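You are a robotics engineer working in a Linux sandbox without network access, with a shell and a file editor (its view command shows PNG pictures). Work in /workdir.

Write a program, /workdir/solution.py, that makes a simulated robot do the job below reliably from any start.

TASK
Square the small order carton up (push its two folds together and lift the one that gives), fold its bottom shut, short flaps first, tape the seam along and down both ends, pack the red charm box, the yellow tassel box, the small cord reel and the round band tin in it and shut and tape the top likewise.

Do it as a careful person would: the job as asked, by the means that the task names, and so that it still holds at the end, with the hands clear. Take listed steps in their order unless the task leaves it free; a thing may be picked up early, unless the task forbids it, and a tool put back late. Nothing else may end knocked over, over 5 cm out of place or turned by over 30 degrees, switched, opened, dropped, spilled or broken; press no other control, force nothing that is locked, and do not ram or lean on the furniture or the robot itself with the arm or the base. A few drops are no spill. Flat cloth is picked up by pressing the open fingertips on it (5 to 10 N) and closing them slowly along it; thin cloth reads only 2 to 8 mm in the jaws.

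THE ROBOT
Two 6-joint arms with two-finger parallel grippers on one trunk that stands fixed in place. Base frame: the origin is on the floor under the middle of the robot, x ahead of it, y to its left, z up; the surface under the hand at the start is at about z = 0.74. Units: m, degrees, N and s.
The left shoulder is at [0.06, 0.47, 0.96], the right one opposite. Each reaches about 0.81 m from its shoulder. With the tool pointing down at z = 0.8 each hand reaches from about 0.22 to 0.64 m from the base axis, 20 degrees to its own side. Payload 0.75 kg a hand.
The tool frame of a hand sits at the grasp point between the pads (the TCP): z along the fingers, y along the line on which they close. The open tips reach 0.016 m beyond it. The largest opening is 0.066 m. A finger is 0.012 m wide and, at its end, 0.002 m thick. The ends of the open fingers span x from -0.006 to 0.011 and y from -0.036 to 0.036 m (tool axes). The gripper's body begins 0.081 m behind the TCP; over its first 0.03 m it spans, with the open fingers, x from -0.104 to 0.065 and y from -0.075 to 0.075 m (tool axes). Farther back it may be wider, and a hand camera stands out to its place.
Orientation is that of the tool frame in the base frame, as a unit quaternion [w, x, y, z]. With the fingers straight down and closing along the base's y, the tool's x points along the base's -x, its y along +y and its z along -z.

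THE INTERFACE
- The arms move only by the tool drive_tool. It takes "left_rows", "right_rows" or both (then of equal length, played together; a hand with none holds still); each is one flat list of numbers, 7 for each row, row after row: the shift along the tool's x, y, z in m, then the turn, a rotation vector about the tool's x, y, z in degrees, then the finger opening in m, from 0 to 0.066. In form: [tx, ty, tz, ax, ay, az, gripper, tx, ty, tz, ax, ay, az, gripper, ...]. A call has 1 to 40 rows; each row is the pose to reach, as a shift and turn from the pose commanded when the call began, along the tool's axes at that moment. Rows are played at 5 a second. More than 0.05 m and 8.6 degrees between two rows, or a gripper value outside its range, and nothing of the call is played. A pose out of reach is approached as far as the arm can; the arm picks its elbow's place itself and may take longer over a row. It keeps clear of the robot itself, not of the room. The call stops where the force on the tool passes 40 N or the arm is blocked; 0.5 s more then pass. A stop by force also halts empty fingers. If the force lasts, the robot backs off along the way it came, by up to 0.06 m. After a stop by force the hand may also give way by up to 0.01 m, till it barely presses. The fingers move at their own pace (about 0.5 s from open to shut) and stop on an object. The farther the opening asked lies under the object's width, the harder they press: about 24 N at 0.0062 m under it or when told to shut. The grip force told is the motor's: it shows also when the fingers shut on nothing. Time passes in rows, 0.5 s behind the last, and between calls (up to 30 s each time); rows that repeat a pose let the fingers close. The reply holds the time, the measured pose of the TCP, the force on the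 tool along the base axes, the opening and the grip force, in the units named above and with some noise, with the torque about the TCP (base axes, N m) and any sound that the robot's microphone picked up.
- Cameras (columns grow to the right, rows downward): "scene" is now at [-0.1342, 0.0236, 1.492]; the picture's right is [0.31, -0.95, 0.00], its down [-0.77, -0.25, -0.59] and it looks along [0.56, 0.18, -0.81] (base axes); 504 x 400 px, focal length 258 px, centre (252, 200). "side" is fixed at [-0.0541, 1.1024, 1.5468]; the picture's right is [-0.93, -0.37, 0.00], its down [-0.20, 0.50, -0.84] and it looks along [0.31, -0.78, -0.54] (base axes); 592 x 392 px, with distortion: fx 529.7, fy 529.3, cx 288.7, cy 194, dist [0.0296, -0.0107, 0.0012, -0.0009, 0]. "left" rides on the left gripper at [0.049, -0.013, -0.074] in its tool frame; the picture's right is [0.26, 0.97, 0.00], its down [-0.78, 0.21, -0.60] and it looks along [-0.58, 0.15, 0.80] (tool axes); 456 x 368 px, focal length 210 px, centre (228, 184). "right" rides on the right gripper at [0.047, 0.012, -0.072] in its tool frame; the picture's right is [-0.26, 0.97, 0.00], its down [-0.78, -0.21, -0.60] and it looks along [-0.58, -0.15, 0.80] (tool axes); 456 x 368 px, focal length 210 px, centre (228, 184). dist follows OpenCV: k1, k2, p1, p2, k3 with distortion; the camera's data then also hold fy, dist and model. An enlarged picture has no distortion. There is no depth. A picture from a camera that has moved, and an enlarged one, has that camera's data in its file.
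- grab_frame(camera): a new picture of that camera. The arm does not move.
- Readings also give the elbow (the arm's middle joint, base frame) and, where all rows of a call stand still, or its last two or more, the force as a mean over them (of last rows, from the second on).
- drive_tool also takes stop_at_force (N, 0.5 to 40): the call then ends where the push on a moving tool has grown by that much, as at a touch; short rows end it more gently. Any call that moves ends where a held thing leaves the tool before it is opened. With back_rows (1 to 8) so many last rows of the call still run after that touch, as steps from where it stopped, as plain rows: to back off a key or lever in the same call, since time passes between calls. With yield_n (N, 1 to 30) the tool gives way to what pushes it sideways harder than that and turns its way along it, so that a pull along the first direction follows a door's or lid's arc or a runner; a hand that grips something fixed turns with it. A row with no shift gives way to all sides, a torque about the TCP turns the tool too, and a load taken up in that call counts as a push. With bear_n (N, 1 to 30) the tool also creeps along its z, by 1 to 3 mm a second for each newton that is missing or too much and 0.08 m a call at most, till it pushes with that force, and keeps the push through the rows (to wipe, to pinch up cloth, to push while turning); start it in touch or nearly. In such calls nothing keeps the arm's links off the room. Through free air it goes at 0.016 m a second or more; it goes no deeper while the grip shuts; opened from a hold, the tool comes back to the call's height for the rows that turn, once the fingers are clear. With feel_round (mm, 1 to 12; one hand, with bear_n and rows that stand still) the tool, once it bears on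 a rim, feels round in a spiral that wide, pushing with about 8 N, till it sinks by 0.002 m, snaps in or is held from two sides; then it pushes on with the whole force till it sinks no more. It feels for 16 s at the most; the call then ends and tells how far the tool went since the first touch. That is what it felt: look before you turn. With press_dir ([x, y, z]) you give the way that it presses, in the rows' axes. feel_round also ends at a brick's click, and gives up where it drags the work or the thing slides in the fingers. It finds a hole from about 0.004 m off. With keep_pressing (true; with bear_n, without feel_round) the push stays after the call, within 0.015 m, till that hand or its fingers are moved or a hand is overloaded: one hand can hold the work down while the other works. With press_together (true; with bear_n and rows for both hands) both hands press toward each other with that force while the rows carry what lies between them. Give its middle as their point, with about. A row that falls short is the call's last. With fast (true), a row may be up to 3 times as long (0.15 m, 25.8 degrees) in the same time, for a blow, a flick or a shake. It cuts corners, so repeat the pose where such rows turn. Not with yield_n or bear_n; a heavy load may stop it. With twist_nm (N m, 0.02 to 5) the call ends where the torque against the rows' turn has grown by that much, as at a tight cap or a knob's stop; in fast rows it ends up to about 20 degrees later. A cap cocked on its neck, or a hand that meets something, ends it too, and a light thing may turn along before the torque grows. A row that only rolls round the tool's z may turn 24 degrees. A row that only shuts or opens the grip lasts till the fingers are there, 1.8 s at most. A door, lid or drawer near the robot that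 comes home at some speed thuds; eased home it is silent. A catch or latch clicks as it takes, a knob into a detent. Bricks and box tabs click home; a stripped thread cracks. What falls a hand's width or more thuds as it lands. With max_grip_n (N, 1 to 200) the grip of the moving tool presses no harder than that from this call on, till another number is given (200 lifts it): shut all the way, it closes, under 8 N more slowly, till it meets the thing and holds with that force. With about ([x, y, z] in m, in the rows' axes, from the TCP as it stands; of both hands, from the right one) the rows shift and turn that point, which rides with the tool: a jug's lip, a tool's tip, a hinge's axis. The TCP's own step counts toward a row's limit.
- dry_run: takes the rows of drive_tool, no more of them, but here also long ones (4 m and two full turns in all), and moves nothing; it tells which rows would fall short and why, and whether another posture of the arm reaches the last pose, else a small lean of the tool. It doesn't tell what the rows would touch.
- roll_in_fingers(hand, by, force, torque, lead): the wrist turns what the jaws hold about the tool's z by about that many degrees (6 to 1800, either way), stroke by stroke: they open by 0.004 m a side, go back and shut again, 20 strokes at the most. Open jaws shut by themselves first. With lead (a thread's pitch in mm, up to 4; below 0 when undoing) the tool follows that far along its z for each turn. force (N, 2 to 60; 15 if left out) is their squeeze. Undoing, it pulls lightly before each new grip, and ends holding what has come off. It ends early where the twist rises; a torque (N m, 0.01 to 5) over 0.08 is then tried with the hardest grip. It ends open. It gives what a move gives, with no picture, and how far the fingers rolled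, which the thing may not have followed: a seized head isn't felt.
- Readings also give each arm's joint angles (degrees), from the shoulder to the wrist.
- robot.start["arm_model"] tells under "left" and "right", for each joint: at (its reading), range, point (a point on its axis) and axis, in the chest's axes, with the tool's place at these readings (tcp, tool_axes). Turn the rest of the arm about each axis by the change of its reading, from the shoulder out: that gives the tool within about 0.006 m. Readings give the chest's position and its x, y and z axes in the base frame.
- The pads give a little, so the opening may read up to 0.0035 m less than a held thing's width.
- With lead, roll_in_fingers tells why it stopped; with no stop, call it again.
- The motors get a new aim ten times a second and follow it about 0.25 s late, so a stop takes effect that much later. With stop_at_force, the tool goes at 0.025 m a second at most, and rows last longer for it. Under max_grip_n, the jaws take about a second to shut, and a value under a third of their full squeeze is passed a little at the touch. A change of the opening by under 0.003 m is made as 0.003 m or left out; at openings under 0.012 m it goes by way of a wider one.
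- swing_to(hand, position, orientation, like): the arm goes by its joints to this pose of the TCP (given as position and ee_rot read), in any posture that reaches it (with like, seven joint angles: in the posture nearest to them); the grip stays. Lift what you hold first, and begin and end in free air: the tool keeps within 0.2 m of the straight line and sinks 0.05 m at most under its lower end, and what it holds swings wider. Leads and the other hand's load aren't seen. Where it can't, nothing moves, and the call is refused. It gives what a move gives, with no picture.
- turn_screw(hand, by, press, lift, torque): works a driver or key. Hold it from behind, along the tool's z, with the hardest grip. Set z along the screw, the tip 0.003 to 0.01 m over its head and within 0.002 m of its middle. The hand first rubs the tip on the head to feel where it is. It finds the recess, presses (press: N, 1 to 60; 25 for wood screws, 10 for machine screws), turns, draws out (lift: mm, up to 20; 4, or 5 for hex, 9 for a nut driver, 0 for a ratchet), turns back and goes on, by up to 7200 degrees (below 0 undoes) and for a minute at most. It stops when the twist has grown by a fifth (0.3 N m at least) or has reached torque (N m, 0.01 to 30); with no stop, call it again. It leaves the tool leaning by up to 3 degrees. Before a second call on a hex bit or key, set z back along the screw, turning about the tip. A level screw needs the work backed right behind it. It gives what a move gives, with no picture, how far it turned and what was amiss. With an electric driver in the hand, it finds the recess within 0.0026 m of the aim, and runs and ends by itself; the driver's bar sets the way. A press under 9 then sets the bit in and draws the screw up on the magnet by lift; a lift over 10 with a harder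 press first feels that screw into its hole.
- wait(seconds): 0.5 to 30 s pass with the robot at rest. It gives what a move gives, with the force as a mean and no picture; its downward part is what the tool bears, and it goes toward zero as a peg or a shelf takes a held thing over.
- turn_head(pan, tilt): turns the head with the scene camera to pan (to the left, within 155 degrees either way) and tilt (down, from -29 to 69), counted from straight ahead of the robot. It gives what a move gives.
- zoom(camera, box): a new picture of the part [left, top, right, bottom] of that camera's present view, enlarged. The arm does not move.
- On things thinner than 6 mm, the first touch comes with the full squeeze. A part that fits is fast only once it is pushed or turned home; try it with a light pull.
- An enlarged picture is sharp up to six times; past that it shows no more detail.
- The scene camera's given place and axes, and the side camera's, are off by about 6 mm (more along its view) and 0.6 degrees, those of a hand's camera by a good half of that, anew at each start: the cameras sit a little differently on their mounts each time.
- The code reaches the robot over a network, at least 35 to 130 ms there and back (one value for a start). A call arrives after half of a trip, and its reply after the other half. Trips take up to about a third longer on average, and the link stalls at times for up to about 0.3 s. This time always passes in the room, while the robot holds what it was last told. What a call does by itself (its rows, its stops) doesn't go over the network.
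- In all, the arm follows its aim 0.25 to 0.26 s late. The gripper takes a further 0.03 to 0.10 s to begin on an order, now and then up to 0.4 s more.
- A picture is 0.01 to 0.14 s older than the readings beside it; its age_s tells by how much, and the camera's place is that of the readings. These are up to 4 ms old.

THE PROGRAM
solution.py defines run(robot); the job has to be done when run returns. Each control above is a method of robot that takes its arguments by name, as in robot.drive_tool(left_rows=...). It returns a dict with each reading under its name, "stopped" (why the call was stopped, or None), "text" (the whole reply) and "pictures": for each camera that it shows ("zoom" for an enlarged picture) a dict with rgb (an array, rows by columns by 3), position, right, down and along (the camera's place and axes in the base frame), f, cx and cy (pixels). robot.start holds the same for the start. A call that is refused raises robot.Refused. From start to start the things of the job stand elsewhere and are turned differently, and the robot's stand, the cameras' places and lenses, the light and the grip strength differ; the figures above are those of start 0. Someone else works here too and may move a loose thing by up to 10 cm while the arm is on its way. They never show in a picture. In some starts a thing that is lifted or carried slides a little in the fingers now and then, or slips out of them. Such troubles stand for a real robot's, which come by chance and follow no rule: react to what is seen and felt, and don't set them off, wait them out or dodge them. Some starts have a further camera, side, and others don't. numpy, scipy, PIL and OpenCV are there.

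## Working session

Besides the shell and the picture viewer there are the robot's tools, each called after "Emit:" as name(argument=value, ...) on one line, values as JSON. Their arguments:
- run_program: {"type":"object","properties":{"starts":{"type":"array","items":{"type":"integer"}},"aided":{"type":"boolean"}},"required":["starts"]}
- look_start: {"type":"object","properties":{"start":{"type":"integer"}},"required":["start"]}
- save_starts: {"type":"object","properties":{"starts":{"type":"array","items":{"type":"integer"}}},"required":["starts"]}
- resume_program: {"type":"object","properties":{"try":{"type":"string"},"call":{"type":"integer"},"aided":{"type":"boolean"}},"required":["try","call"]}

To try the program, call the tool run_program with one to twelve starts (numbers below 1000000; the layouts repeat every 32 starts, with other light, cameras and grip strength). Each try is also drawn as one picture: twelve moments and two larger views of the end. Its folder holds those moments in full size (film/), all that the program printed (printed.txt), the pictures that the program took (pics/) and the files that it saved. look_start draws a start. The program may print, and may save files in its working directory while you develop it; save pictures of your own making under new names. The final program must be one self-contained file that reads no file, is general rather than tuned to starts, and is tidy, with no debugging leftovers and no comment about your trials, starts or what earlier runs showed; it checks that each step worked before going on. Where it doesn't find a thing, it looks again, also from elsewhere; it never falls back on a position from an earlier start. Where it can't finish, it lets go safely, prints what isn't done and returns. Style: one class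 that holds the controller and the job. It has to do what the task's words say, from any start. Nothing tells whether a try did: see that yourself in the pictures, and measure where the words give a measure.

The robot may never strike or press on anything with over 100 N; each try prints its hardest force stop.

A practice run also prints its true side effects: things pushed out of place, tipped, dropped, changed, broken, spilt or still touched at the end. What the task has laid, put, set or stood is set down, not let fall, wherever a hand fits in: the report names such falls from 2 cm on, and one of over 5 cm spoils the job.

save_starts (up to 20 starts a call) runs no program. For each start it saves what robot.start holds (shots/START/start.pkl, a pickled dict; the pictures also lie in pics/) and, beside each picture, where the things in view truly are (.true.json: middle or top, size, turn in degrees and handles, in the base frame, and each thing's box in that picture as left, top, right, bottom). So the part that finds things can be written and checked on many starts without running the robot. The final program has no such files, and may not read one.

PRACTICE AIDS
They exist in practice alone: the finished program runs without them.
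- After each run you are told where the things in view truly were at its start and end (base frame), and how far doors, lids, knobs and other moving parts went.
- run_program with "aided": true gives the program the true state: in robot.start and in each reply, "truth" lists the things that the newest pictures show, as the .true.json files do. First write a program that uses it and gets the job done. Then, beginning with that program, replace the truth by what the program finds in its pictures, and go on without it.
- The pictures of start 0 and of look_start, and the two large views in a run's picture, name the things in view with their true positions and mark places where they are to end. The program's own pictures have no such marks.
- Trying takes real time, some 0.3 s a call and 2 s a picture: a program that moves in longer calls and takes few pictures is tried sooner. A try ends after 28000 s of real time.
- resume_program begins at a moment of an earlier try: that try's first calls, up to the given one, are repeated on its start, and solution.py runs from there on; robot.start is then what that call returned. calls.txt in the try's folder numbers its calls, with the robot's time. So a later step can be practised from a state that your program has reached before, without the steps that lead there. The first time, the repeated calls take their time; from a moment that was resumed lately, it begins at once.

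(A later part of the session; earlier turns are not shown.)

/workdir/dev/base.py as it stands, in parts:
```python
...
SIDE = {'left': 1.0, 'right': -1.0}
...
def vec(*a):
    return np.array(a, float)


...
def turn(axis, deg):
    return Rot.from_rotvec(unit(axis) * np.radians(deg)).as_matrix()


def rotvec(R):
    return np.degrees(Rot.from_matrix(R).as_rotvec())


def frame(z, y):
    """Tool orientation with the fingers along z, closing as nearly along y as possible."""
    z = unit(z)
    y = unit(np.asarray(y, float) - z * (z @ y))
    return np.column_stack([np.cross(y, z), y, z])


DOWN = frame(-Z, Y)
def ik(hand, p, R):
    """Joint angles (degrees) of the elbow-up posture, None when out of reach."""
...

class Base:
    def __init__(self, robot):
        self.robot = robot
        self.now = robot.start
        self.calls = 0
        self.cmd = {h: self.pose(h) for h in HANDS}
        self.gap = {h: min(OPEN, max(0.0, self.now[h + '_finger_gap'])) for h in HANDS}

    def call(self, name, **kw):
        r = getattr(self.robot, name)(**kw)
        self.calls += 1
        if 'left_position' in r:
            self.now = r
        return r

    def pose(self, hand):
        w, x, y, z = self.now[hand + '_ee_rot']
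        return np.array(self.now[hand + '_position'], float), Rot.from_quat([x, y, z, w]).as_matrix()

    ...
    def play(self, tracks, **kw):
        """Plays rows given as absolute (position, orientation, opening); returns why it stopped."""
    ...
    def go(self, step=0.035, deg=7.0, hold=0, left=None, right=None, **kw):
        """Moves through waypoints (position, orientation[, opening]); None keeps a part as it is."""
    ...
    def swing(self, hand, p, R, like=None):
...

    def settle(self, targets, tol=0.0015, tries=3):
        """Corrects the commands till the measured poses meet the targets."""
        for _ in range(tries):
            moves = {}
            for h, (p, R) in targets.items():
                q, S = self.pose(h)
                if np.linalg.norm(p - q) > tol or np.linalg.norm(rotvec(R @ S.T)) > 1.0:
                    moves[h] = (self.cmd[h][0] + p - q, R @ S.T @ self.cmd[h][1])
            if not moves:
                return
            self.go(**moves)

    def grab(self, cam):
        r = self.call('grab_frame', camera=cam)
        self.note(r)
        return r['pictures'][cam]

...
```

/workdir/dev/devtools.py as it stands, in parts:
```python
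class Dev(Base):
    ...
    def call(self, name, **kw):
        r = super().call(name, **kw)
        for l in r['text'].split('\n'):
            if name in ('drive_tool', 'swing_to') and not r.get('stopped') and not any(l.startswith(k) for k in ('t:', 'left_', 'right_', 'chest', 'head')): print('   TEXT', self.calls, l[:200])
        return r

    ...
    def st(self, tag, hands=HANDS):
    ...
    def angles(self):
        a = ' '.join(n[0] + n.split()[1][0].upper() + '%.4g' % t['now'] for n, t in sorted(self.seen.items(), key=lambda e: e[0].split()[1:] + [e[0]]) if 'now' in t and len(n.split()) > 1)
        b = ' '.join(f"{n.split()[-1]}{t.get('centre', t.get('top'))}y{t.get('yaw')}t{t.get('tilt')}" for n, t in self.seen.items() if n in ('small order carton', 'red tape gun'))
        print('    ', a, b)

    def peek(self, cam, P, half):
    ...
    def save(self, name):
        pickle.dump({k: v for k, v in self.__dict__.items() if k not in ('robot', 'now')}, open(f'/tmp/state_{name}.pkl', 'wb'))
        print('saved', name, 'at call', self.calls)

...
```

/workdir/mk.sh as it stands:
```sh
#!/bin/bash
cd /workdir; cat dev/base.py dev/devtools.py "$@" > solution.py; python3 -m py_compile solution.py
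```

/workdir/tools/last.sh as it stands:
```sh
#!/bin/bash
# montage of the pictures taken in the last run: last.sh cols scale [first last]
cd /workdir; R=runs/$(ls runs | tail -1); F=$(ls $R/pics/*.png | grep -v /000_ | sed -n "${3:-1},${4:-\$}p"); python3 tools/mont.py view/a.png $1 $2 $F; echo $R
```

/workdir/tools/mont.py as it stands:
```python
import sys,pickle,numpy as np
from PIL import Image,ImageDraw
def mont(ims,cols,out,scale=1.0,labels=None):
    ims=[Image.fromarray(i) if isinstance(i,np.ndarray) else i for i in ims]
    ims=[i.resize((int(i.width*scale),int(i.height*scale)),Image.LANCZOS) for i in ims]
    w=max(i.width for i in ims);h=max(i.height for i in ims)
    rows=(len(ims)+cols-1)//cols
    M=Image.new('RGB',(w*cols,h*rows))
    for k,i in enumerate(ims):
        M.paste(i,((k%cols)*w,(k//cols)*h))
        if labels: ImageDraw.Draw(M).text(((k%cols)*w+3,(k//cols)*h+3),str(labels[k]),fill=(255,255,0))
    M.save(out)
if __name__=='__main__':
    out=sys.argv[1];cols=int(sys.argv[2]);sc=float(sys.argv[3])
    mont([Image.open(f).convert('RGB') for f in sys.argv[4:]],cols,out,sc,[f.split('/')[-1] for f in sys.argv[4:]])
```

View /workdir/view/a.png

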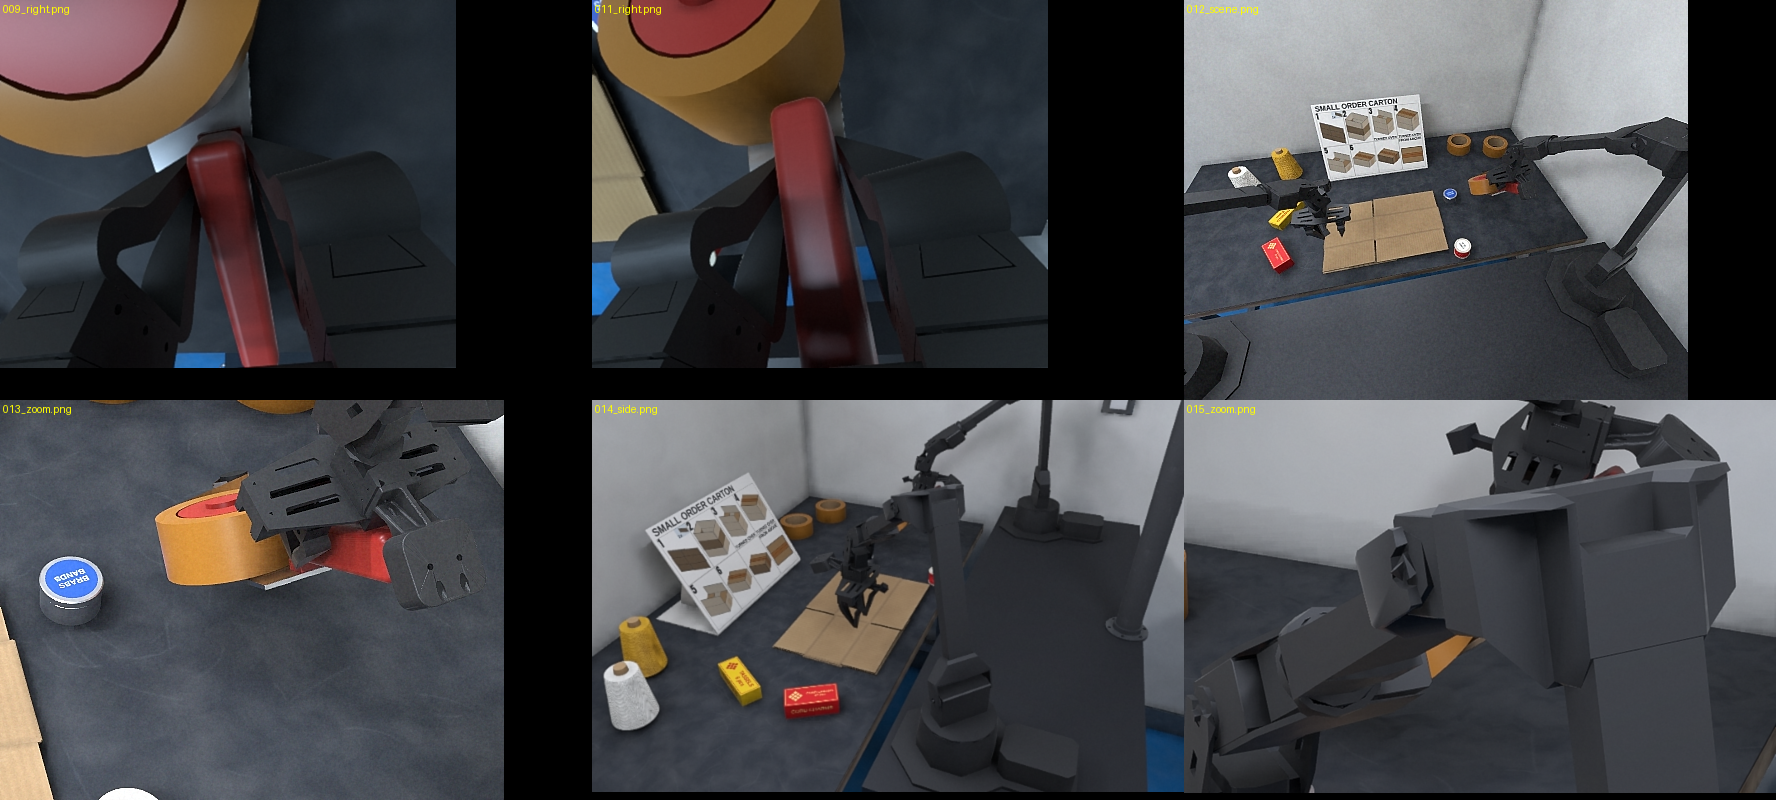

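```bash
cd /workdir; python3 - <<'E'
s=open('dev/base.py').read()
old=s[s.index("def ik("):s.index("class Base")]
new='''def ik(hand, p, R, near=None):
    """Joint angles (degrees) of the elbow-up posture nearest to near; None when out of reach."""
    w = p - 0.2 * R[:, 2] - vec(0.06, 0.47 * SIDE[hand], 0.96)
    az = np.degrees(np.arctan2(w[1], w[0]))
    r = np.hypot(w[0], w[1]); d = np.hypot(r, w[2]); a, b = 0.3058, 0.3
    if d >= a + b or d < 0.05:
        return None
    e = np.degrees(np.arccos((d * d - a * a - b * b) / (2 * a * b)))
    up = np.degrees(np.arctan2(r, w[2]) - np.arccos((a * a + d * d - b * b) / (2 * a * d)))
    F = turn(Z, az) @ turn(Y, up + e)
    M = F.T @ R
    q5 = np.degrees(np.arccos(np.clip(M[2, 2], -1, 1)))
    q4 = np.degrees(np.arctan2(M[1, 2], M[0, 2]))
    q40 = 0.0 if near is None else near[3]
    half_turns = np.round((q40 - q4) / 180)
    q4, q5 = q4 + 180 * half_turns, q5 * (-1) ** half_turns
    N = (turn(Z, q4) @ turn(Y, q5)).T @ M
    q6 = np.degrees(np.arctan2(N[1, 0], N[0, 0]))
    if near is not None:
        q6 += 360 * np.round((near[5] - q6) / 360)
    return vec(az, up - 11.3, e + 11.3, q4, q5, q6)


'''
open('dev/base.py','w').write(s.replace(old,new))
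s=open('dev/devtools.py').read()
s=s.replace("'chest', 'head'))","'chest', 'head', 'left joints', 'right joints'))")
open('dev/devtools.py','w').write(s)
E
cat > /tmp/ik2.py <<'E'
import sys; sys.path.insert(0,'/workdir/dev')
from base import *
np.set_printoptions(suppress=True,precision=0,linewidth=200)
def gunR(t, lean):
    a=np.radians(lean); u=-(Z*np.cos(a)+t*np.sin(a)); w=np.cross(Z,t); return np.column_stack([u,np.cross(w,u),w])
for beta in (0,10):
  b=np.radians(beta); RG=frame(vec(np.sin(b),0,-np.cos(b)),-Y); GRIP=vec(-.19,.036,-.008)
  for gx,gy,yaw in ((.461,-.338,5),(.55,-.5,-8),(.41,-.4,5)):
    print('beta',beta,'gun',gx,gy,yaw)
    G0=turn(Z,yaw); foot=vec(gx,gy,.74)+G0@vec(.1415,-.053,0); q=None
    for pitch,roll in ((0,0),(6,15),(12,30),(18,45),(24,60)):
        G=G0@turn(Y,pitch)@turn(X,roll)
        p=foot+Z*.012*np.hypot(*G[:2,2])+G@(vec(0,0,.029)+GRIP)
        q=ik('right',p,G@RG,q); print('   ',pitch,roll,np.round(p,2).tolist(),q)
  H=.74+.085+.101
  for name,top in (('bottom',H),('top',.845)):
   for psi in (45,60,75,90):
    t=-turn(Z,psi-90)@X
    c=vec(.38,-.02,top); q=vec(0,0,0,60,0,-60); o=[]
    for s,dz,a in ((-.132,-.06,-30),(-.132,0,-20),(-.1,.012,10),(0,.012,30),(.12,.012,55),(.132,-.06,65),(.132,-.06,20)):
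        G=gunR(t,a); p=c+t*s+Z*dz+G@GRIP; q1=ik('right',p,G@RG,q); q=q if q1 is None else q1
        o.append(str(None if q1 is None else q1[2:].astype(int).tolist()))
    print(name,psi,' '.join(o))
E
python3 /tmp/ik2.py
```

```text
beta 0 gun 0.461 -0.338 5
    0 0 [0.41, -0.36, 0.76] [  17.   27.  116.    0.   37. -168.]
    6 15 [0.42, -0.37, 0.79] [   8.   26.  112.   20.   50. -190.]
    12 30 [0.43, -0.37, 0.82] [   0.   28.  105.   32.   65. -200.]
    18 45 [0.44, -0.38, 0.85] [  -7.   33.   99.   41.   80. -204.]
    24 60 [0.45, -0.39, 0.87] [ -12.   38.   94.   51.   91. -203.]
beta 0 gun 0.55 -0.5 -8
    0 0 [0.5, -0.51, 0.76] [  -5.   36.   98.    0.   46. -177.]
    6 15 [0.5, -0.52, 0.79] [ -13.   37.   90.   17.   61. -193.]
    12 30 [0.51, -0.53, 0.82] [ -19.   41.   81.   28.   78. -198.]
    18 45 [0.52, -0.54, 0.85] [ -24.   47.   70.   38.   93. -197.]
    24 60 [0.53, -0.55, 0.87] [ -28.   54.   62.   50.  104. -192.]
beta 0 gun 0.41 -0.4 5
    0 0 [0.36, -0.42, 0.76] [   9.   20.  130.    0.   30. -176.]
    6 15 [0.37, -0.43, 0.79] [  -1.   19.  125.   20.   46. -201.]
    12 30 [0.38, -0.44, 0.82] [ -10.   22.  117.   29.   64. -210.]
    18 45 [0.39, -0.44, 0.85] [ -16.   28.  109.   36.   80. -212.]
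    24 60 [0.4, -0.45, 0.87] [ -21.   34.  102.   44.   93. -211.]
bottom 45 [110, 145, 48, -125] [108, 141, 36, -127] [110, 175, 24, -186] [104, 226, 33, -251] [77, 250, 47, -297] [73, 245, 53, -297] [96, 234, 45, -244]
bottom 60 [87, 121, 50, -103] [88, 115, 43, -103] [102, 131, 31, -145] [110, 184, 26, -213] [101, 228, 41, -275] [101, 224, 52, -275] [111, 207, 39, -221]
bottom 75 [56, 102, 56, -81] [60, 98, 53, -83] [89, 108, 45, -125] [112, 138, 33, -173] [120, 198, 37, -249] [123, 200, 55, -256] [122, 171, 40, -193]
bottom 90 None None [71, 96, 59, -113] [109, 113, 50, -154] [134, 158, 40, -218] [140, 172, 61, -241] [128, 137, 50, -169]
top 45 [110, 149, 58, -133] [113, 150, 47, -139] [117, 177, 39, -187] [110, 215, 44, -236] [81, 242, 52, -284] [72, 240, 57, -288] [99, 226, 53, -232]
top 60 [88, 127, 56, -114] [92, 125, 49, -118] [108, 143, 42, -161] [116, 182, 40, -212] [105, 219, 50, -263] [99, 219, 59, -267] [114, 202, 52, -213]
top 75 [57, 107, 58, -91] [66, 106, 55, -97] [95, 119, 50, -141] [118, 149, 45, -187] [124, 193, 52, -243] [121, 197, 67, -252] [125, 173, 55, -196]
top 90 None None [78, 103, 61, -127] [115, 123, 57, -170] [138, 163, 58, -226] [138, 173, 78, -243] [131, 144, 63, -182]
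beta 10 gun 0.461 -0.338 5
    0 0 [0.41, -0.36, 0.76] [  19.   24.  124.   -6.   23. -161.]
    6 15 [0.42, -0.37, 0.79] [   9.   21.  120.   25.   36. -194.]
    12 30 [0.43, -0.37, 0.82] [  -0.   23.  114.   38.   53. -205.]
    18 45 [0.44, -0.38, 0.85] [  -7.   27.  108.   46.   69. -207.]
    24 60 [0.45, -0.39, 0.87] [ -12.   32.  103.   54.   81. -206.]
beta 10 gun 0.55 -0.5 -8
    0 0 [0.5, -0.51, 0.76] [  -5.   32.  107.   -1.   31. -176.]
    6 15 [0.5, -0.52, 0.79] [ -13.   31.  100.   21.   47. -197.]
    12 30 [0.51, -0.53, 0.82] [ -19.   35.   91.   32.   65. -202.]
    18 45 [0.52, -0.54, 0.85] [ -25.   40.   82.   41.   80. -201.]
    24 60 [0.53, -0.55, 0.87] [ -29.   47.   74.   51.   92. -196.]
beta 10 gun 0.41 -0.4 5
    0 0 [0.36, -0.42, 0.76] [  10.   17.  138.   -3.   15. -172.]
    6 15 [0.37, -0.43, 0.79] [  -2.   14.  132.   28.   34. -208.]
    12 30 [0.38, -0.44, 0.82] [ -11.   17.  124.   36.   54. -215.]
    18 45 [0.39, -0.44, 0.85] [ -18.   22.  117.   41.   71. -216.]
    24 60 [0.4, -0.45, 0.87] [ -23.   28.  110.   48.   84. -213.]
bottom 45 [106, 125, 40, -108] [103, 114, 28, -102] [105, 187, 8, -197] [98, 256, 31, -279] [67, 267, 54, -312] [62, 261, 59, -311] [91, 255, 41, -263]
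bottom 60 [81, 102, 48, -87] [81, 93, 42, -83] [97, 104, 21, -119] [106, 39, -14, -67] [95, 70, -43, -114] [95, 62, -53, -109] [108, 49, -29, -62]
bottom 75 [46, 85, 59, -65] [51, 80, 56, -67] [85, 89, 38, -107] [109, 131, 18, -165] [116, 45, -34, -93] [119, 39, -52, -89] [119, 0, -24, -21]
bottom 90 None None [68, 82, 55, -100] [108, 102, 38, -143] [132, 180, 28, -235] [139, 191, 54, -251] [126, 131, 34, -161]
top 45 [108, 135, 48, -121] [109, 133, 36, -123] [114, 182, 23, -192] [106, 237, 37, -256] [73, 259, 55, -298] [62, 256, 60, -302] [96, 243, 45, -246]
top 60 [84, 111, 51, -100] [88, 107, 44, -101] [106, 132, 28, -149] [114, 200, 27, -227] [100, 239, 48, -278] [94, 236, 58, -279] [112, 215, 39, -225]
top 75 [49, 91, 58, -76] [60, 89, 55, -82] [93, 105, 40, -128] [117, 152, 30, -188] [121, 213, 45, -257] [119, 214, 62, -260] [124, 180, 39, -200]
top 90 None None [77, 91, 54, -116] [115, 119, 43, -164] [138, 180, 47, -235] [139, 189, 71, -247] [131, 144, 47, -178]
```

```bash
cd /workdir; cat > /tmp/ik3.py <<'E'
import sys; sys.path.insert(0,'/workdir/dev')
from base import *
np.set_printoptions(suppress=True,precision=0,linewidth=200)
def gunR(t, lean):
    a=np.radians(lean); u=-(Z*np.cos(a)+t*np.sin(a)); w=np.cross(Z,t); return np.column_stack([u,np.cross(w,u),w])
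b=np.radians(39); RG=frame(vec(np.sin(b),0,-np.cos(b)),Y); GRIP=vec(-.187,.036,-.004)
H=.74+.085+.101
for cx,cy in ((.38,-.08),(.38,-.15),(.44,-.08),(.44,-.15),(.33,-.08)):
  print(cx,cy)
  for name,top in (('bot',H),('top',.845)):
   for psi in (-15,0,15,30):
    t=-turn(Z,psi-90)@X
    c=vec(cx,cy,top); q=vec(0,0,0,-40,0,-100); o=[]
    for s,dz,a in ((-.132,-.06,-15),(-.132,0,-10),(-.1,.012,10),(0,.012,30),(.12,.012,52),(.132,-.06,55),(.132,-.06,20)):
        G=gunR(t,a); p=c+t*s+Z*dz+G@GRIP; q1=ik('right',p,G@RG,q); q=q if q1 is None else q1
        o.append(str(None if q1 is None else q1[2:].astype(int).tolist()).replace(' ',''))
    print(' ',name,psi,' '.join(o))
t=Y;q=vec(0,0,0,-40,0,-100)
for y,a in ((-.13,20),(-.05,20),(.03,20),(.03,-30),(.03,-60)):
    G=gunR(t,a); p=vec(.43,y,.765)+G@GRIP; print(np.round(p,2).tolist(),ik('right',p,G@RG,q))
E
python3 /tmp/ik3.py
```

```text
0.38 -0.08
  bot -15 [132,-57,57,-70] [117,-51,69,-85] [86,-51,89,-102] None None None None
  bot 0 [132,-48,30,-99] [118,-40,46,-111] [93,-50,72,-114] [19,-59,104,-143] None None None
  bot 15 [125,4,16,-166] [113,-11,32,-152] [96,-43,56,-130] [56,-56,85,-136] None None [25,-52,88,-132]
  bot 30 [112,45,27,-218] [103,22,34,-195] [96,-29,42,-154] [74,-54,69,-139] None None [64,-52,68,-127]
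  top -15 [142,-70,48,-48] [130,-57,59,-70] [98,-52,80,-90] None None None None
  top 0 [142,-84,22,-58] [131,-55,35,-92] [105,-55,63,-101] [49,-56,93,-124] None None None
  top 15 [134,-53,-1,-108] [125,-21,16,-141] [109,-53,46,-115] [70,-58,76,-123] None None [46,-53,77,-118]
  top 30 [121,-101,-19,-73] [115,-142,-20,-32] [109,-221,-29,40] [86,-240,-61,53] None None [74,-237,-60,65]
0.38 -0.15
  bot -15 [141,-53,49,-83] [126,-48,63,-95] [100,-51,84,-104] [40,-59,108,-129] None None None
  bot 0 [138,-24,22,-131] [124,-27,40,-131] [105,-49,67,-118] [62,-57,92,-128] None None [36,-53,93,-123]
  bot 15 [129,37,22,-206] [118,10,32,-180] [107,-39,50,-138] [79,-56,78,-131] None None [66,-53,76,-119]
  bot 30 [115,-126,-35,-53] [107,-144,-40,-33] [106,-199,-38,12] [92,-235,-63,42] [46,-247,-91,29] [48,-248,-90,36] [86,-235,-62,59]
  top -15 [152,-72,40,-56] [139,-56,53,-79] [112,-54,74,-91] [58,-55,99,-115] None None None
  top 0 [149,-87,9,-66] [138,-42,25,-113] [118,-55,57,-104] [76,-57,84,-116] None None [52,-54,83,-110]
  top 15 [138,-89,-13,-81] [130,-160,-16,-10] [120,-231,-39,57] [91,-240,-70,61] None None [76,-237,-68,72]
  top 30 [124,-102,-28,-80] [119,-128,-28,-52] [119,-210,-23,25] [103,-243,-56,57] [58,-247,-86,42] [54,-248,-86,46] [95,-242,-54,72]
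0.44 -0.08
  bot -15 [126,-57,47,-76] [112,-49,60,-92] [78,-51,84,-108] None None None None
  bot 0 [124,-41,24,-109] [111,-35,40,-120] [85,-48,67,-121] None None None None
  bot 15 [114,16,17,-180] [103,-3,31,-163] [88,-39,52,-138] [45,-54,82,-143] None None None
  bot 30 [99,44,30,-218] [91,25,37,-199] [87,-21,41,-164] [67,-52,64,-146] None None [58,-49,64,-133]
  top -15 [136,-75,39,-52] [124,-58,50,-76] [92,-53,75,-96] None None None None
  top 0 [133,-86,15,-61] [123,-51,28,-100] [98,-54,58,-108] [34,-56,92,-133] None None None
  top 15 [123,-103,-5,-61] [115,-186,-15,20] [101,-229,-41,55] [62,-237,-73,49] None None [35,-232,-76,53]
  top 30 [107,-111,-22,-64] [102,-141,-24,-35] [99,-211,-27,27] [80,-238,-56,47] None None [69,-236,-56,58]
0.44 -0.15
  bot -15 [134,-52,38,-89] [120,-45,53,-102] [93,-51,77,-110] None None None None
  bot 0 [129,-14,17,-143] [117,-21,34,-139] [97,-46,61,-124] [52,-56,89,-135] None None None
  bot 15 [118,40,23,-210] [108,14,32,-186] [98,-34,46,-146] [72,-55,73,-137] None None [58,-52,72,-126]
  bot 30 [102,-128,-37,-50] [94,-144,-42,-34] [96,-191,-37,2] [86,-233,-58,35] [42,-246,-86,25] [46,-249,-84,33] [81,-233,-56,52]
  top -15 [144,-79,30,-56] [133,-57,42,-85] [105,-54,68,-97] [45,-56,97,-123] None None None
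  top 0 [138,-104,4,-52] [129,-37,20,-122] [110,-54,51,-110] [67,-57,81,-122] None None [39,-53,82,-118]
  top 15 [126,-96,-15,-76] [120,-152,-17,-19] [111,-226,-34,49] [84,-239,-65,55] None None [69,-236,-64,65]
  top 30 [110,-109,-30,-73] [106,-130,-30,-51] [109,-198,-22,10] [98,-242,-50,51] [55,-248,-80,38] [52,-250,-81,43] [90,-241,-49,66]
0.33 -0.08
  bot -15 [135,-56,67,-64] [120,-52,78,-79] [90,-51,94,-97] None None None None
  bot 0 [138,-51,39,-91] [123,-44,54,-103] [97,-51,78,-109] [35,-59,105,-134] None None None
  bot 15 [132,-9,18,-149] [120,-19,35,-142] [102,-47,61,-124] [60,-56,88,-132] None None [35,-53,89,-126]
  bot 30 [122,43,24,-214] [112,17,32,-189] [103,-34,45,-145] [78,-56,73,-135] None None [66,-53,72,-122]
  top -15 [146,-65,57,-44] [133,-56,68,-64] [102,-51,85,-85] [25,-58,113,-124] None None None
  top 0 [148,-78,30,-58] [136,-56,43,-86] [110,-54,69,-96] [55,-56,95,-118] None None None
  top 15 [142,-111,3,-47] [133,-34,19,-125] [115,-55,51,-109] [74,-57,80,-119] None None [51,-54,80,-113]
  top 30 [130,-94,-16,-79] [124,-148,-18,-24] [116,-227,-34,50] [90,-240,-66,58] None None [76,-237,-64,69]
[0.43, -0.1, 0.95] [  62.   28.   86.  -59.   66. -101.]
[0.43, -0.02, 0.95] [  66.   43.   61.  -55.   76. -109.]
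[0.43, 0.06, 0.95] None
[0.43, -0.09, 0.91] [ 55.  20. 112. -99.  28. -24.]
[0.43, -0.15, 0.83] [  44.   34.  129.   10.  -55. -117.]
```

```bash
cd /workdir; cat > dev/e5.py <<'E'

def gunR(t, lean):
    a=np.radians(lean); u=-(Z*np.cos(a)+t*np.sin(a)); w=np.cross(Z,t); return np.column_stack([u,np.cross(w,u),w])
def run(robot):
    j = Dev(robot)
    j.call('turn_head', pan=-12, tilt=48); j.views={}
    def gun(P=[.46,-.34,.8],h=.2,cam='scene'):
        j.peek(cam,P,h)
        t=j.T['red tape gun']; print('   gun', 'seen' if 'red tape gun' in j.seen else 'OLD', t['centre'], t['yaw'], t['tilt'])
        return t
    beta,tu,tz=25,-.070,.75
    t={'centre':[.461,-.338,.769],'yaw':5}
    G=turn(Z,t['yaw']); roll=vec(*t['centre'][:2],0)+G@vec(.0345,.009,0)
    b=np.radians(beta)
    R=G@frame(vec(np.sin(b),0,-np.cos(b)),Y)
    p=roll+G@vec(tu,-.026,tz)-.016*R[:,2]
    j.go(right=[(vec(.36,-.33,.98),DOWN,.045),(p+Z*.06,R,.045)],left=(vec(.40,.215,.80),frame(-Z,Y),.05))
    j.settle({'right':(p+Z*.045,R)})
    j.go(step=.02,right=(j.cmd['right'][0]-Z*.045,None)); j.settle({'right':(p,R)},tries=2); j.st('at %d'%beta,['right'])
    j.go(right=(None,None,0.0),hold=3); j.st('shut',['right'])
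    c=j.cmd['right'][0]
    j.go(step=.02,right=(c+Z*.15,None),hold=3); j.st('lift',['right']); t=gun()
    G=turn(Z,t['yaw'])@turn(Y,t['tilt']); roller=vec(*t['centre'])+G@vec(.1415,-.053,0)
    p,R=j.pose('right'); RG=G.T@R; GRIP=G.T@(p-roller); print('grip',GRIP,rotvec(RG@DOWN.T))
    j.RG,j.GRIP=RG,GRIP
    def at(r,a,t=Y): G=gunR(t,a); return (r+G@GRIP,G@RG)
    j.swing('right',*at(vec(.43,-.135,.83),15),like=vec(55,20,90,-55,60,-100)); j.st('swung',['right']); print(j.now['right_joint angles'])
    j.go(step=.01,left=(vec(.40,.215,.745),None)); j.st('hold',['left'])
    j.settle({'right':at(vec(.43,-.135,.79),15)}); j.st('over',['right'])
    gun([.43,-.13,.85],.2,'side'); gun([.43,-.13,.85],.2); j.grab('left')
    j.save('a')
    for k in range(4):
        j.go(step=.01,right=(j.cmd['right'][0]-Z*.012,None),hold=2); j.st('down',['right'])
    gun([.43,-.13,.78],.1,'side')
    c=j.cmd['right'][0]
    for d in (.03,.06,.1):
        j.go(step=.008,right=(c+Y*d,None),hold=2); j.st('pull',['right'])
    gun([.43,-.1,.78],.15,'side'); gun([.43,-.1,.8],.2)
    j.save('b')
    j.go(step=.008,right=(c+Y*d+Z*.07,None),hold=2); j.st('raise',['right'])
    gun([.43,-.1,.78],.15,'side'); gun([.43,-.1,.8],.2)
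    j.save('c')
E
./mk.sh dev/e5.py
```

```text
(no output)
```

Emit:
run_program(starts=[0], aided=true)

```text
start 0: the program crashed; ended at 13 s after 10 calls; force stops 0; side effects: order gun is still touched; picture: runs/015_start0/film.png
truly, at the start (base frame, m): small order carton middle [0.432, 0.135, 0.742], turned -90.0 degrees; red charm box middle [0.384, 0.394, 0.758], turned -149.0 degrees; small order carton inside top [0.387, 0.135, 0.828], turned -90.0 degrees; yellow tassel box middle [0.562, 0.394, 0.756], turned 148.0 degrees; small cord reel middle [0.285, -0.196, 0.759], turned 19.0 degrees; round band tin middle [0.524, -0.213, 0.755], turned 101.0 degrees; small order carton left bottom flap middle [0.342, 0.17, 0.749], turned to 0.0 degrees (shut 90.0, open 0.0); small order carton left wall middle [0.432, 0.17, 0.749], turned to 2.0 degrees (shut 90.0, open 0.0); small order carton front bottom flap middle [0.338, 0.135, 0.742], turned to 0.0 degrees (shut 90.0, open 0.0); small order carton back bottom flap middle [0.338, -0.035, 0.752], turned to 0.0 degrees (shut 90.0, open 0.0); small order carton left top flap middle [0.522, 0.17, 0.749], turned to 0.0 degrees (shut 90.0, open 0.0); small order carton back wall middle [0.432, -0.035, 0.752], turned to 178.0 degrees (shut 90.0, open 0.0); small order carton front top flap middle [0.526, 0.135, 0.742], turned to 0.0 degrees (shut 90.0, open 0.0); small order carton back top flap middle [0.526, -0.035, 0.752], turned to 0.0 degrees (shut 90.0, open 0.0)
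truly, at the end (base frame, m): small order carton middle [0.432, 0.135, 0.742], turned -90.0 degrees; red charm box middle [0.384, 0.394, 0.758], turned -149.0 degrees; small order carton inside top [0.387, 0.135, 0.828], turned -90.0 degrees; yellow tassel box middle [0.562, 0.394, 0.756], turned 148.0 degrees; small cord reel middle [0.285, -0.196, 0.759], turned 19.0 degrees; round band tin middle [0.524, -0.213, 0.755], turned 101.0 degrees; red tape gun middle [0.45, -0.338, 0.893], turned 9.0 degrees; small order carton left wall middle [0.432, 0.17, 0.749], turned to 2.0 degrees (shut 90.0, open 0.0); small order carton left bottom flap middle [0.342, 0.17, 0.749], turned to 0.0 degrees (shut 90.0, open 0.0); small order carton front bottom flap middle [0.338, 0.135, 0.742], turned to 0.0 degrees (shut 90.0, open 0.0); small order carton left top flap middle [0.522, 0.17, 0.749], turned to 0.0 degrees (shut 90.0, open 0.0); small order carton front top flap middle [0.526, 0.135, 0.742], turned to 0.0 degrees (shut 90.0, open 0.0); small order carton back wall middle [0.432, -0.035, 0.752], turned to 178.0 degrees (shut 90.0, open 0.0); small order carton back bottom flap middle [0.338, -0.035, 0.752], turned to 0.0 degrees (shut 90.0, open 0.0); small order carton back top flap middle [0.526, -0.035, 0.752], turned to 0.0 degrees (shut 90.0, open 0.0); small order carton right wall middle [0.432, -0.07, 0.745], turned to 2.0 degrees (shut 90.0, open 0.0)
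truly, parts that move: small order carton left bottom flap turns from 90 (shut) to 0 (open) degrees: 0 at the start, 0 to 0 on the way, 0 at the end; small order carton left wall turns from 90 (shut) to 0 (open) degrees: 2 at the start, 2 to 2 on the way, 2 at the end; small order carton front bottom flap turns from 90 (shut) to 0 (open) degrees: 0 at the start, 0 to 0 on the way, 0 at the end; small order carton back bottom flap turns from 90 (shut) to 0 (open) degrees: 0 at the start, 0 to 0 on the way, 0 at the end; small order carton left top flap turns from 90 (shut) to 0 (open) degrees: 0 at the start, 0 to 0 on the way, 0 at the end; small order carton back wall turns from 90 (shut) to 0 (open) degrees: 178 at the start, 178 to 178 on the way, 178 at the end; small order carton front top flap turns from 90 (shut) to 0 (open) degrees: 0 at the start, 0 to 0 on the way, 0 at the end; small order carton back top flap turns from 90 (shut) to 0 (open) degrees: 0 at the start, 0 to 0 on the way, 0 at the end
[5|8s] at 25: R [0.42,-0.359,0.764] e[0,3,0] r[1,0,0] F[0,-1,1] g45.0
[6|10s] shut: R [0.42,-0.359,0.764] e[1,3,1] r[1,0,-1] F[0,0,1] g22.4
[7|12s] lift: R [0.41,-0.361,0.9] e[-10,1,-13] r[0,3,0] F[-1,1,-6] g21.8
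   gun seen [0.45, -0.338, 0.893] 9.0 15
grip [-0.18473612  0.03631172 -0.00454521] [ -1.16545777 -37.33267163  -2.97602356]
Traceback (most recent call last):
  File "solution.py", line 244, in run
    j.swing('right',*at(vec(.43,-.135,.83),15),like=vec(55,20,90,-55,60,-100)); j.st('swung',['right']); print(j.now['right_joint angles'])
    ~~~~~~~^^^^^^^^^^^^^^^^^^^^^^^^^^^^^^^^^^^^^^^^^^^^^^^^^^^^^^^^^^^^^^^^^^^
  File "solution.py", line 132, in swing
    self.call('swing_to', hand=hand, position=[float(v) for v in p], orientation=[float(v) for v in (w, x, y, z)],
    ~~~~~~~~~^^^^^^^^^^^^^^^^^^^^^^^^^^^^^^^^^^^^^^^^^^^^^^^^^^^^^^^^^^^^^^^^^^^^^^^^^^^^^^^^^^^^^^^^^^^^^^^^^^^^^
  File "solution.py", line 177, in call
    r = super().call(name, **kw)
  File "solution.py", line 71, in call
    r = getattr(self.robot, name)(**kw)
Refused: it found no way there; nothing moved
```

```bash
cd /workdir; tools/last.sh 3 1.0 3
```

```text
runs/015_start0Traceback (most recent call last):
  File "/workdir/tools/mont.py", line 15, in <module>
    mont([Image.open(f).convert('RGB') for f in sys.argv[4:]],cols,out,sc,[f.split('/')[-1] for f in sys.argv[4:]])
    ~~~~^^^^^^^^^^^^^^^^^^^^^^^^^^^^^^^^^^^^^^^^^^^^^^^^^^^^^^^^^^^^^^^^^^^^^^^^^^^^^^^^^^^^^^^^^^^^^^^^^^^^^^^^^^^
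  File "/workdir/tools/mont.py", line 6, in mont
    w=max(i.width for i in ims);h=max(i.height for i in ims)
ValueError: max() iterable argument is empty
```

View /workdir/view/a.png

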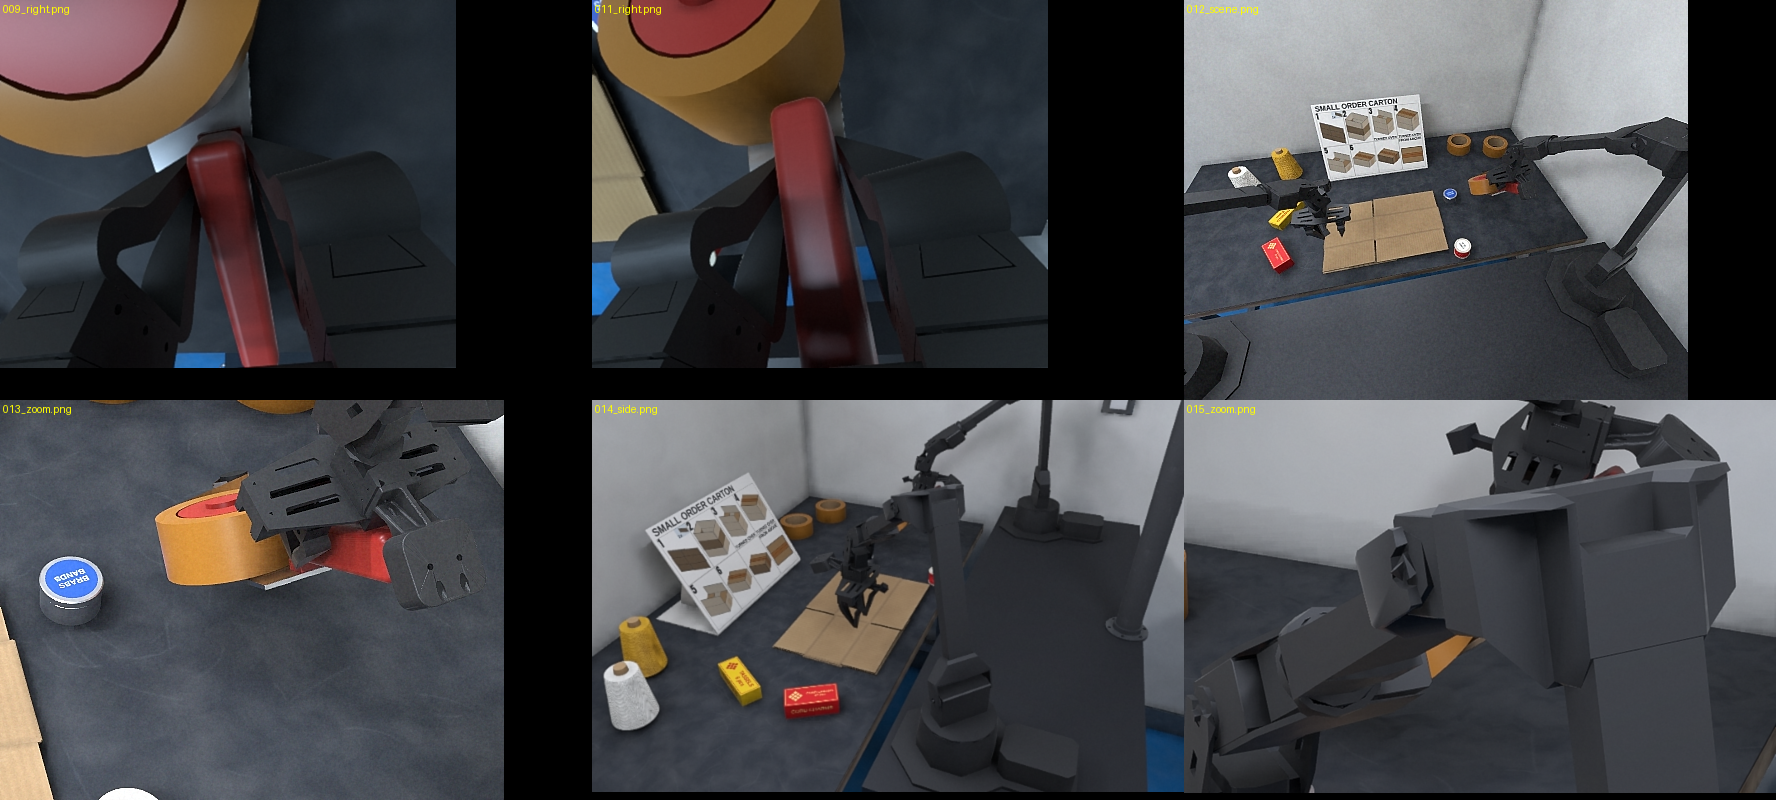

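```bash
cd /workdir; python3 - <<'E'
s=open('dev/base.py').read()
s=s.replace('''class Base:''','''def fk(hand, q):
    """The tool's position and orientation at these joint angles."""
    A = turn(Z, q[0]) @ turn(Y, q[1] + 11.3)
    F = A @ turn(Y, q[2] - 11.3)
    R = F @ turn(Z, q[3]) @ turn(Y, q[4]) @ turn(Z, q[5])
    return vec(0.06, 0.47 * SIDE[hand], 0.96) + 0.3058 * A[:, 2] + 0.3 * F[:, 2] + 0.2 * R[:, 2], R


class Base:''')
s=s.replace('''    def settle(self''','''    def joints(self, hand):
        q, m = self.now[hand + '_joint angles'], -SIDE[hand]
        return vec(m * q[0], q[1], q[3], m * q[4], q[5], m * q[6])

    def glide(self, deg=7.0, **goals):
        """Moves the arms by their joints through postures."""
        tracks = {}
        for h, qs in goals.items():
            q0 = ik(h, *self.cmd[h], self.joints(h))
            tracks[h] = []
            for q1 in qs:
                n = 1
                while True:
                    way = [fk(h, q0 + (q1 - q0) * s) for s in np.arange(n + 1) / n]
                    if np.abs(q1 - q0).max() / n < 10 and all(np.linalg.norm(a[0] - b[0]) < 0.04 and np.linalg.norm(rotvec(a[1].T @ b[1])) < deg for a, b in zip(way, way[1:])):
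                        break
                    n += 1
                tracks[h] += [(*w, self.gap[h]) for w in way[1:]]
                q0 = q1
        return self.play(tracks)

    def settle(self''')
open('dev/base.py','w').write(s)
s=open('dev/e5.py').read()
s=s.replace("j.swing('right',*at(vec(.43,-.135,.83),15),like=vec(55,20,90,-55,60,-100));","q=ik('right',*at(vec(.43,-.135,.83),15),vec(55,20,90,-55,60,-100)); print(q, j.joints('right')); q0=j.joints('right'); j.glide(right=[q0+vec(5,-12,-12,0,10,0),q]);")
open('dev/e5.py','w').write(s)
E
python3 - <<'E'
import sys; sys.path.insert(0,'/workdir/dev')
from base import *
q=vec(55,20,90,-55,60,-100); print(ik('right',*fk('right',q),q))
E
./mk.sh dev/e5.py
```

```text
[  55.   20.   90.  -55.   60. -100.]
```

Emit:
run_program(starts=[0], aided=true)

```text
start 0: the program ran to its end; ended at 39 s after 29 calls; force stops 1, the hardest at 43 N; side effects: order gun is still touched; picture: runs/016_start0/film.png
truly, at the start (base frame, m): small order carton middle [0.432, 0.135, 0.742], turned -90.0 degrees; red charm box middle [0.384, 0.394, 0.758], turned -149.0 degrees; small order carton inside top [0.387, 0.135, 0.828], turned -90.0 degrees; yellow tassel box middle [0.562, 0.394, 0.756], turned 148.0 degrees; small cord reel middle [0.285, -0.196, 0.759], turned 19.0 degrees; round band tin middle [0.524, -0.213, 0.755], turned 101.0 degrees; small order carton left bottom flap middle [0.342, 0.17, 0.749], turned to 0.0 degrees (shut 90.0, open 0.0); small order carton left wall middle [0.432, 0.17, 0.749], turned to 2.0 degrees (shut 90.0, open 0.0); small order carton front bottom flap middle [0.338, 0.135, 0.742], turned to 0.0 degrees (shut 90.0, open 0.0); small order carton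 back bottom flap middle [0.338, -0.035, 0.752], turned to 0.0 degrees (shut 90.0, open 0.0); small order carton left top flap middle [0.522, 0.17, 0.749], turned to 0.0 degrees (shut 90.0, open 0.0); small order carton back wall middle [0.432, -0.035, 0.752], turned to 178.0 degrees (shut 90.0, open 0.0); small order carton front top flap middle [0.526, 0.135, 0.742], turned to 0.0 degrees (shut 90.0, open 0.0); small order carton back top flap middle [0.526, -0.035, 0.752], turned to 0.0 degrees (shut 90.0, open 0.0)
truly, at the end (base frame, m): small order carton middle [0.434, 0.135, 0.742], turned -91.0 degrees; red charm box middle [0.384, 0.394, 0.758], turned -149.0 degrees; small order carton inside top [0.389, 0.135, 0.828], turned -91.0 degrees; yellow tassel box middle [0.562, 0.394, 0.756], turned 148.0 degrees; small cord reel middle [0.285, -0.196, 0.759], turned 19.0 degrees; round band tin middle [0.524, -0.213, 0.755], turned 101.0 degrees; small order carton left wall middle [0.434, 0.17, 0.749], turned to 2.0 degrees (shut 90.0, open 0.0); red tape gun middle [0.418, -0.049, 0.952], turned -146.0 degrees; small order carton left bottom flap middle [0.344, 0.171, 0.749], turned to 0.0 degrees (shut 90.0, open 0.0); small order carton front bottom flap middle [0.34, 0.136, 0.742], turned to 0.0 degrees (shut 90.0, open 0.0); small order carton left top flap middle [0.524, 0.169, 0.749], turned to 0.0 degrees (shut 90.0, open 0.0); small order carton front top flap middle [0.528, 0.133, 0.742], turned to 0.0 degrees (shut 90.0, open 0.0); small order carton back wall middle [0.432, -0.035, 0.752], turned to 178.0 degrees (shut 90.0, open 0.0); small order carton back top flap middle [0.526, -0.037, 0.752], turned to 0.0 degrees (shut 90.0, open 0.0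); small order carton back bottom flap middle [0.338, -0.034, 0.751], turned to 0.3 degrees (shut 90.0, open 0.0); small order carton right bottom flap middle [0.341, -0.069, 0.745], turned to -0.0 degrees (shut 90.0, open 0.0)
truly, parts that move: small order carton left bottom flap turns from 90 (shut) to 0 (open) degrees: 0 at the start, 0 to 0 on the way, 0 at the end; small order carton left wall turns from 90 (shut) to 0 (open) degrees: 2 at the start, 2 to 2 on the way, 2 at the end; small order carton front bottom flap turns from 90 (shut) to 0 (open) degrees: 0 at the start, 0 to 0 on the way, 0 at the end; small order carton back bottom flap turns from 90 (shut) to 0 (open) degrees: 0 at the start, 0 to 0.3 on the way, 0.3 at the end; small order carton left top flap turns from 90 (shut) to 0 (open) degrees: 0 at the start, 0 to 0 on the way, 0 at the end; small order carton back wall turns from 90 (shut) to 0 (open) degrees: 178 at the start, 178 to 178 on the way, 178 at the end; small order carton front top flap turns from 90 (shut) to 0 (open) degrees: 0 at the start, 0 to 0 on the way, 0 at the end; small order carton back top flap turns from 90 (shut) to 0 (open) degrees: 0 at the start, 0 to 0 on the way, 0 at the end
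[4|7s] at 25: R [0.421,-0.359,0.764] e[1,5,2] r[1,0,-1] F[0,0,1] g45.0
[5|9s] shut: R [0.422,-0.358,0.764] e[1,6,2] r[1,0,-1] F[1,2,2] g22.4
[6|12s] lift: R [0.411,-0.364,0.898] e[-9,-1,-14] r[0,2,0] F[1,1,-6] g21.8
   gun seen [0.45, -0.342, 0.892] 8.0 15
grip [-0.18322912  0.03621791 -0.00476257] [ -1.02532894 -37.57668685  -2.65544585]
[  59.88861992   17.19896902   90.87714095  -57.47362574   62.72838576
 -102.30463714] [ 20.1  -1.5 128.1 -11.9  32.3  23.4]
[9|19s] swung: R [0.43,-0.126,1.012] e[-4,-3,-5] r[1,1,-1] F[-2,-3,-4] g21.8
[59.9, 16.7, 0.0, 92.1, -56.6, 62.2, -100.9]
[10|21s] hold: L [0.404,0.211,0.766] e[0,0,0] r[0,0,0] F[-2,3,8] g49.2 STOP row 6 (left hand): the force on the tool passed its limit at 43 N (the readings are 
   TEXT 11 stops so far: 1, the hardest at 43 N
   TEXT 12 stops so far: 1, the hardest at 43 N
[12|23s] over: R [0.435,-0.122,0.976] e[-5,-2,-4] r[2,1,-1] F[0,0,-2] g21.8
   gun seen [0.431, -0.15, 0.941] -90.0 90
   gun seen [0.431, -0.151, 0.941] -90.0 90
saved a at call 16
   TEXT 17 stops so far: 1, the hardest at 43 N
[17|25s] down: R [0.435,-0.123,0.963] e[-5,-3,-4] r[2,1,-1] F[0,0,-3] g21.8
   TEXT 18 stops so far: 1, the hardest at 43 N
[18|26s] down: R [0.435,-0.122,0.952] e[-5,-2,-3] r[2,1,-1] F[0,1,-4] g21.8
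   TEXT 19 stops so far: 1, the hardest at 43 N
[19|28s] down: R [0.437,-0.121,0.949] e[-3,-1,5] r[2,0,-1] F[0,0,4] g21.8
   TEXT 20 stops so far: 1, the hardest at 43 N
[20|29s] down: R [0.439,-0.119,0.944] e[-1,1,13] r[1,-1,0] F[0,0,11] g21.8
   gun seen [0.436, -0.147, 0.912] -90.0 89
   TEXT 22 stops so far: 1, the hardest at 43 N
[22|31s] pull: R [0.443,-0.096,0.942] e[3,-6,10] r[0,-1,0] F[0,-3,10] g22.4
   TEXT 23 stops so far: 1, the hardest at 43 N
[23|33s] pull: R [0.445,-0.067,0.94] e[5,-7,8] r[0,-1,0] F[0,-3,7] g23.0
   TEXT 24 stops so far: 1, the hardest at 43 N
[24|35s] pull: R [0.437,-0.022,0.93] e[-3,-2,-2] r[1,1,-1] F[-1,-2,0] g21.8
   gun seen [0.419, -0.049, 0.906] -147.0 65
   gun seen [0.419, -0.049, 0.906] -147.0 65
saved b at call 26
   TEXT 27 stops so far: 1, the hardest at 43 N
[27|38s] raise: R [0.436,-0.023,0.976] e[-4,-3,-26] r[0,2,-1] F[2,0,-7] g21.8
   gun seen [0.418, -0.049, 0.952] -146.0 65
   gun seen [0.418, -0.049, 0.952] -146.0 65
saved c at call 29
```

```bash
cd /workdir; tools/last.sh 3 1.0 4
```

```text
runs/016_start0
```

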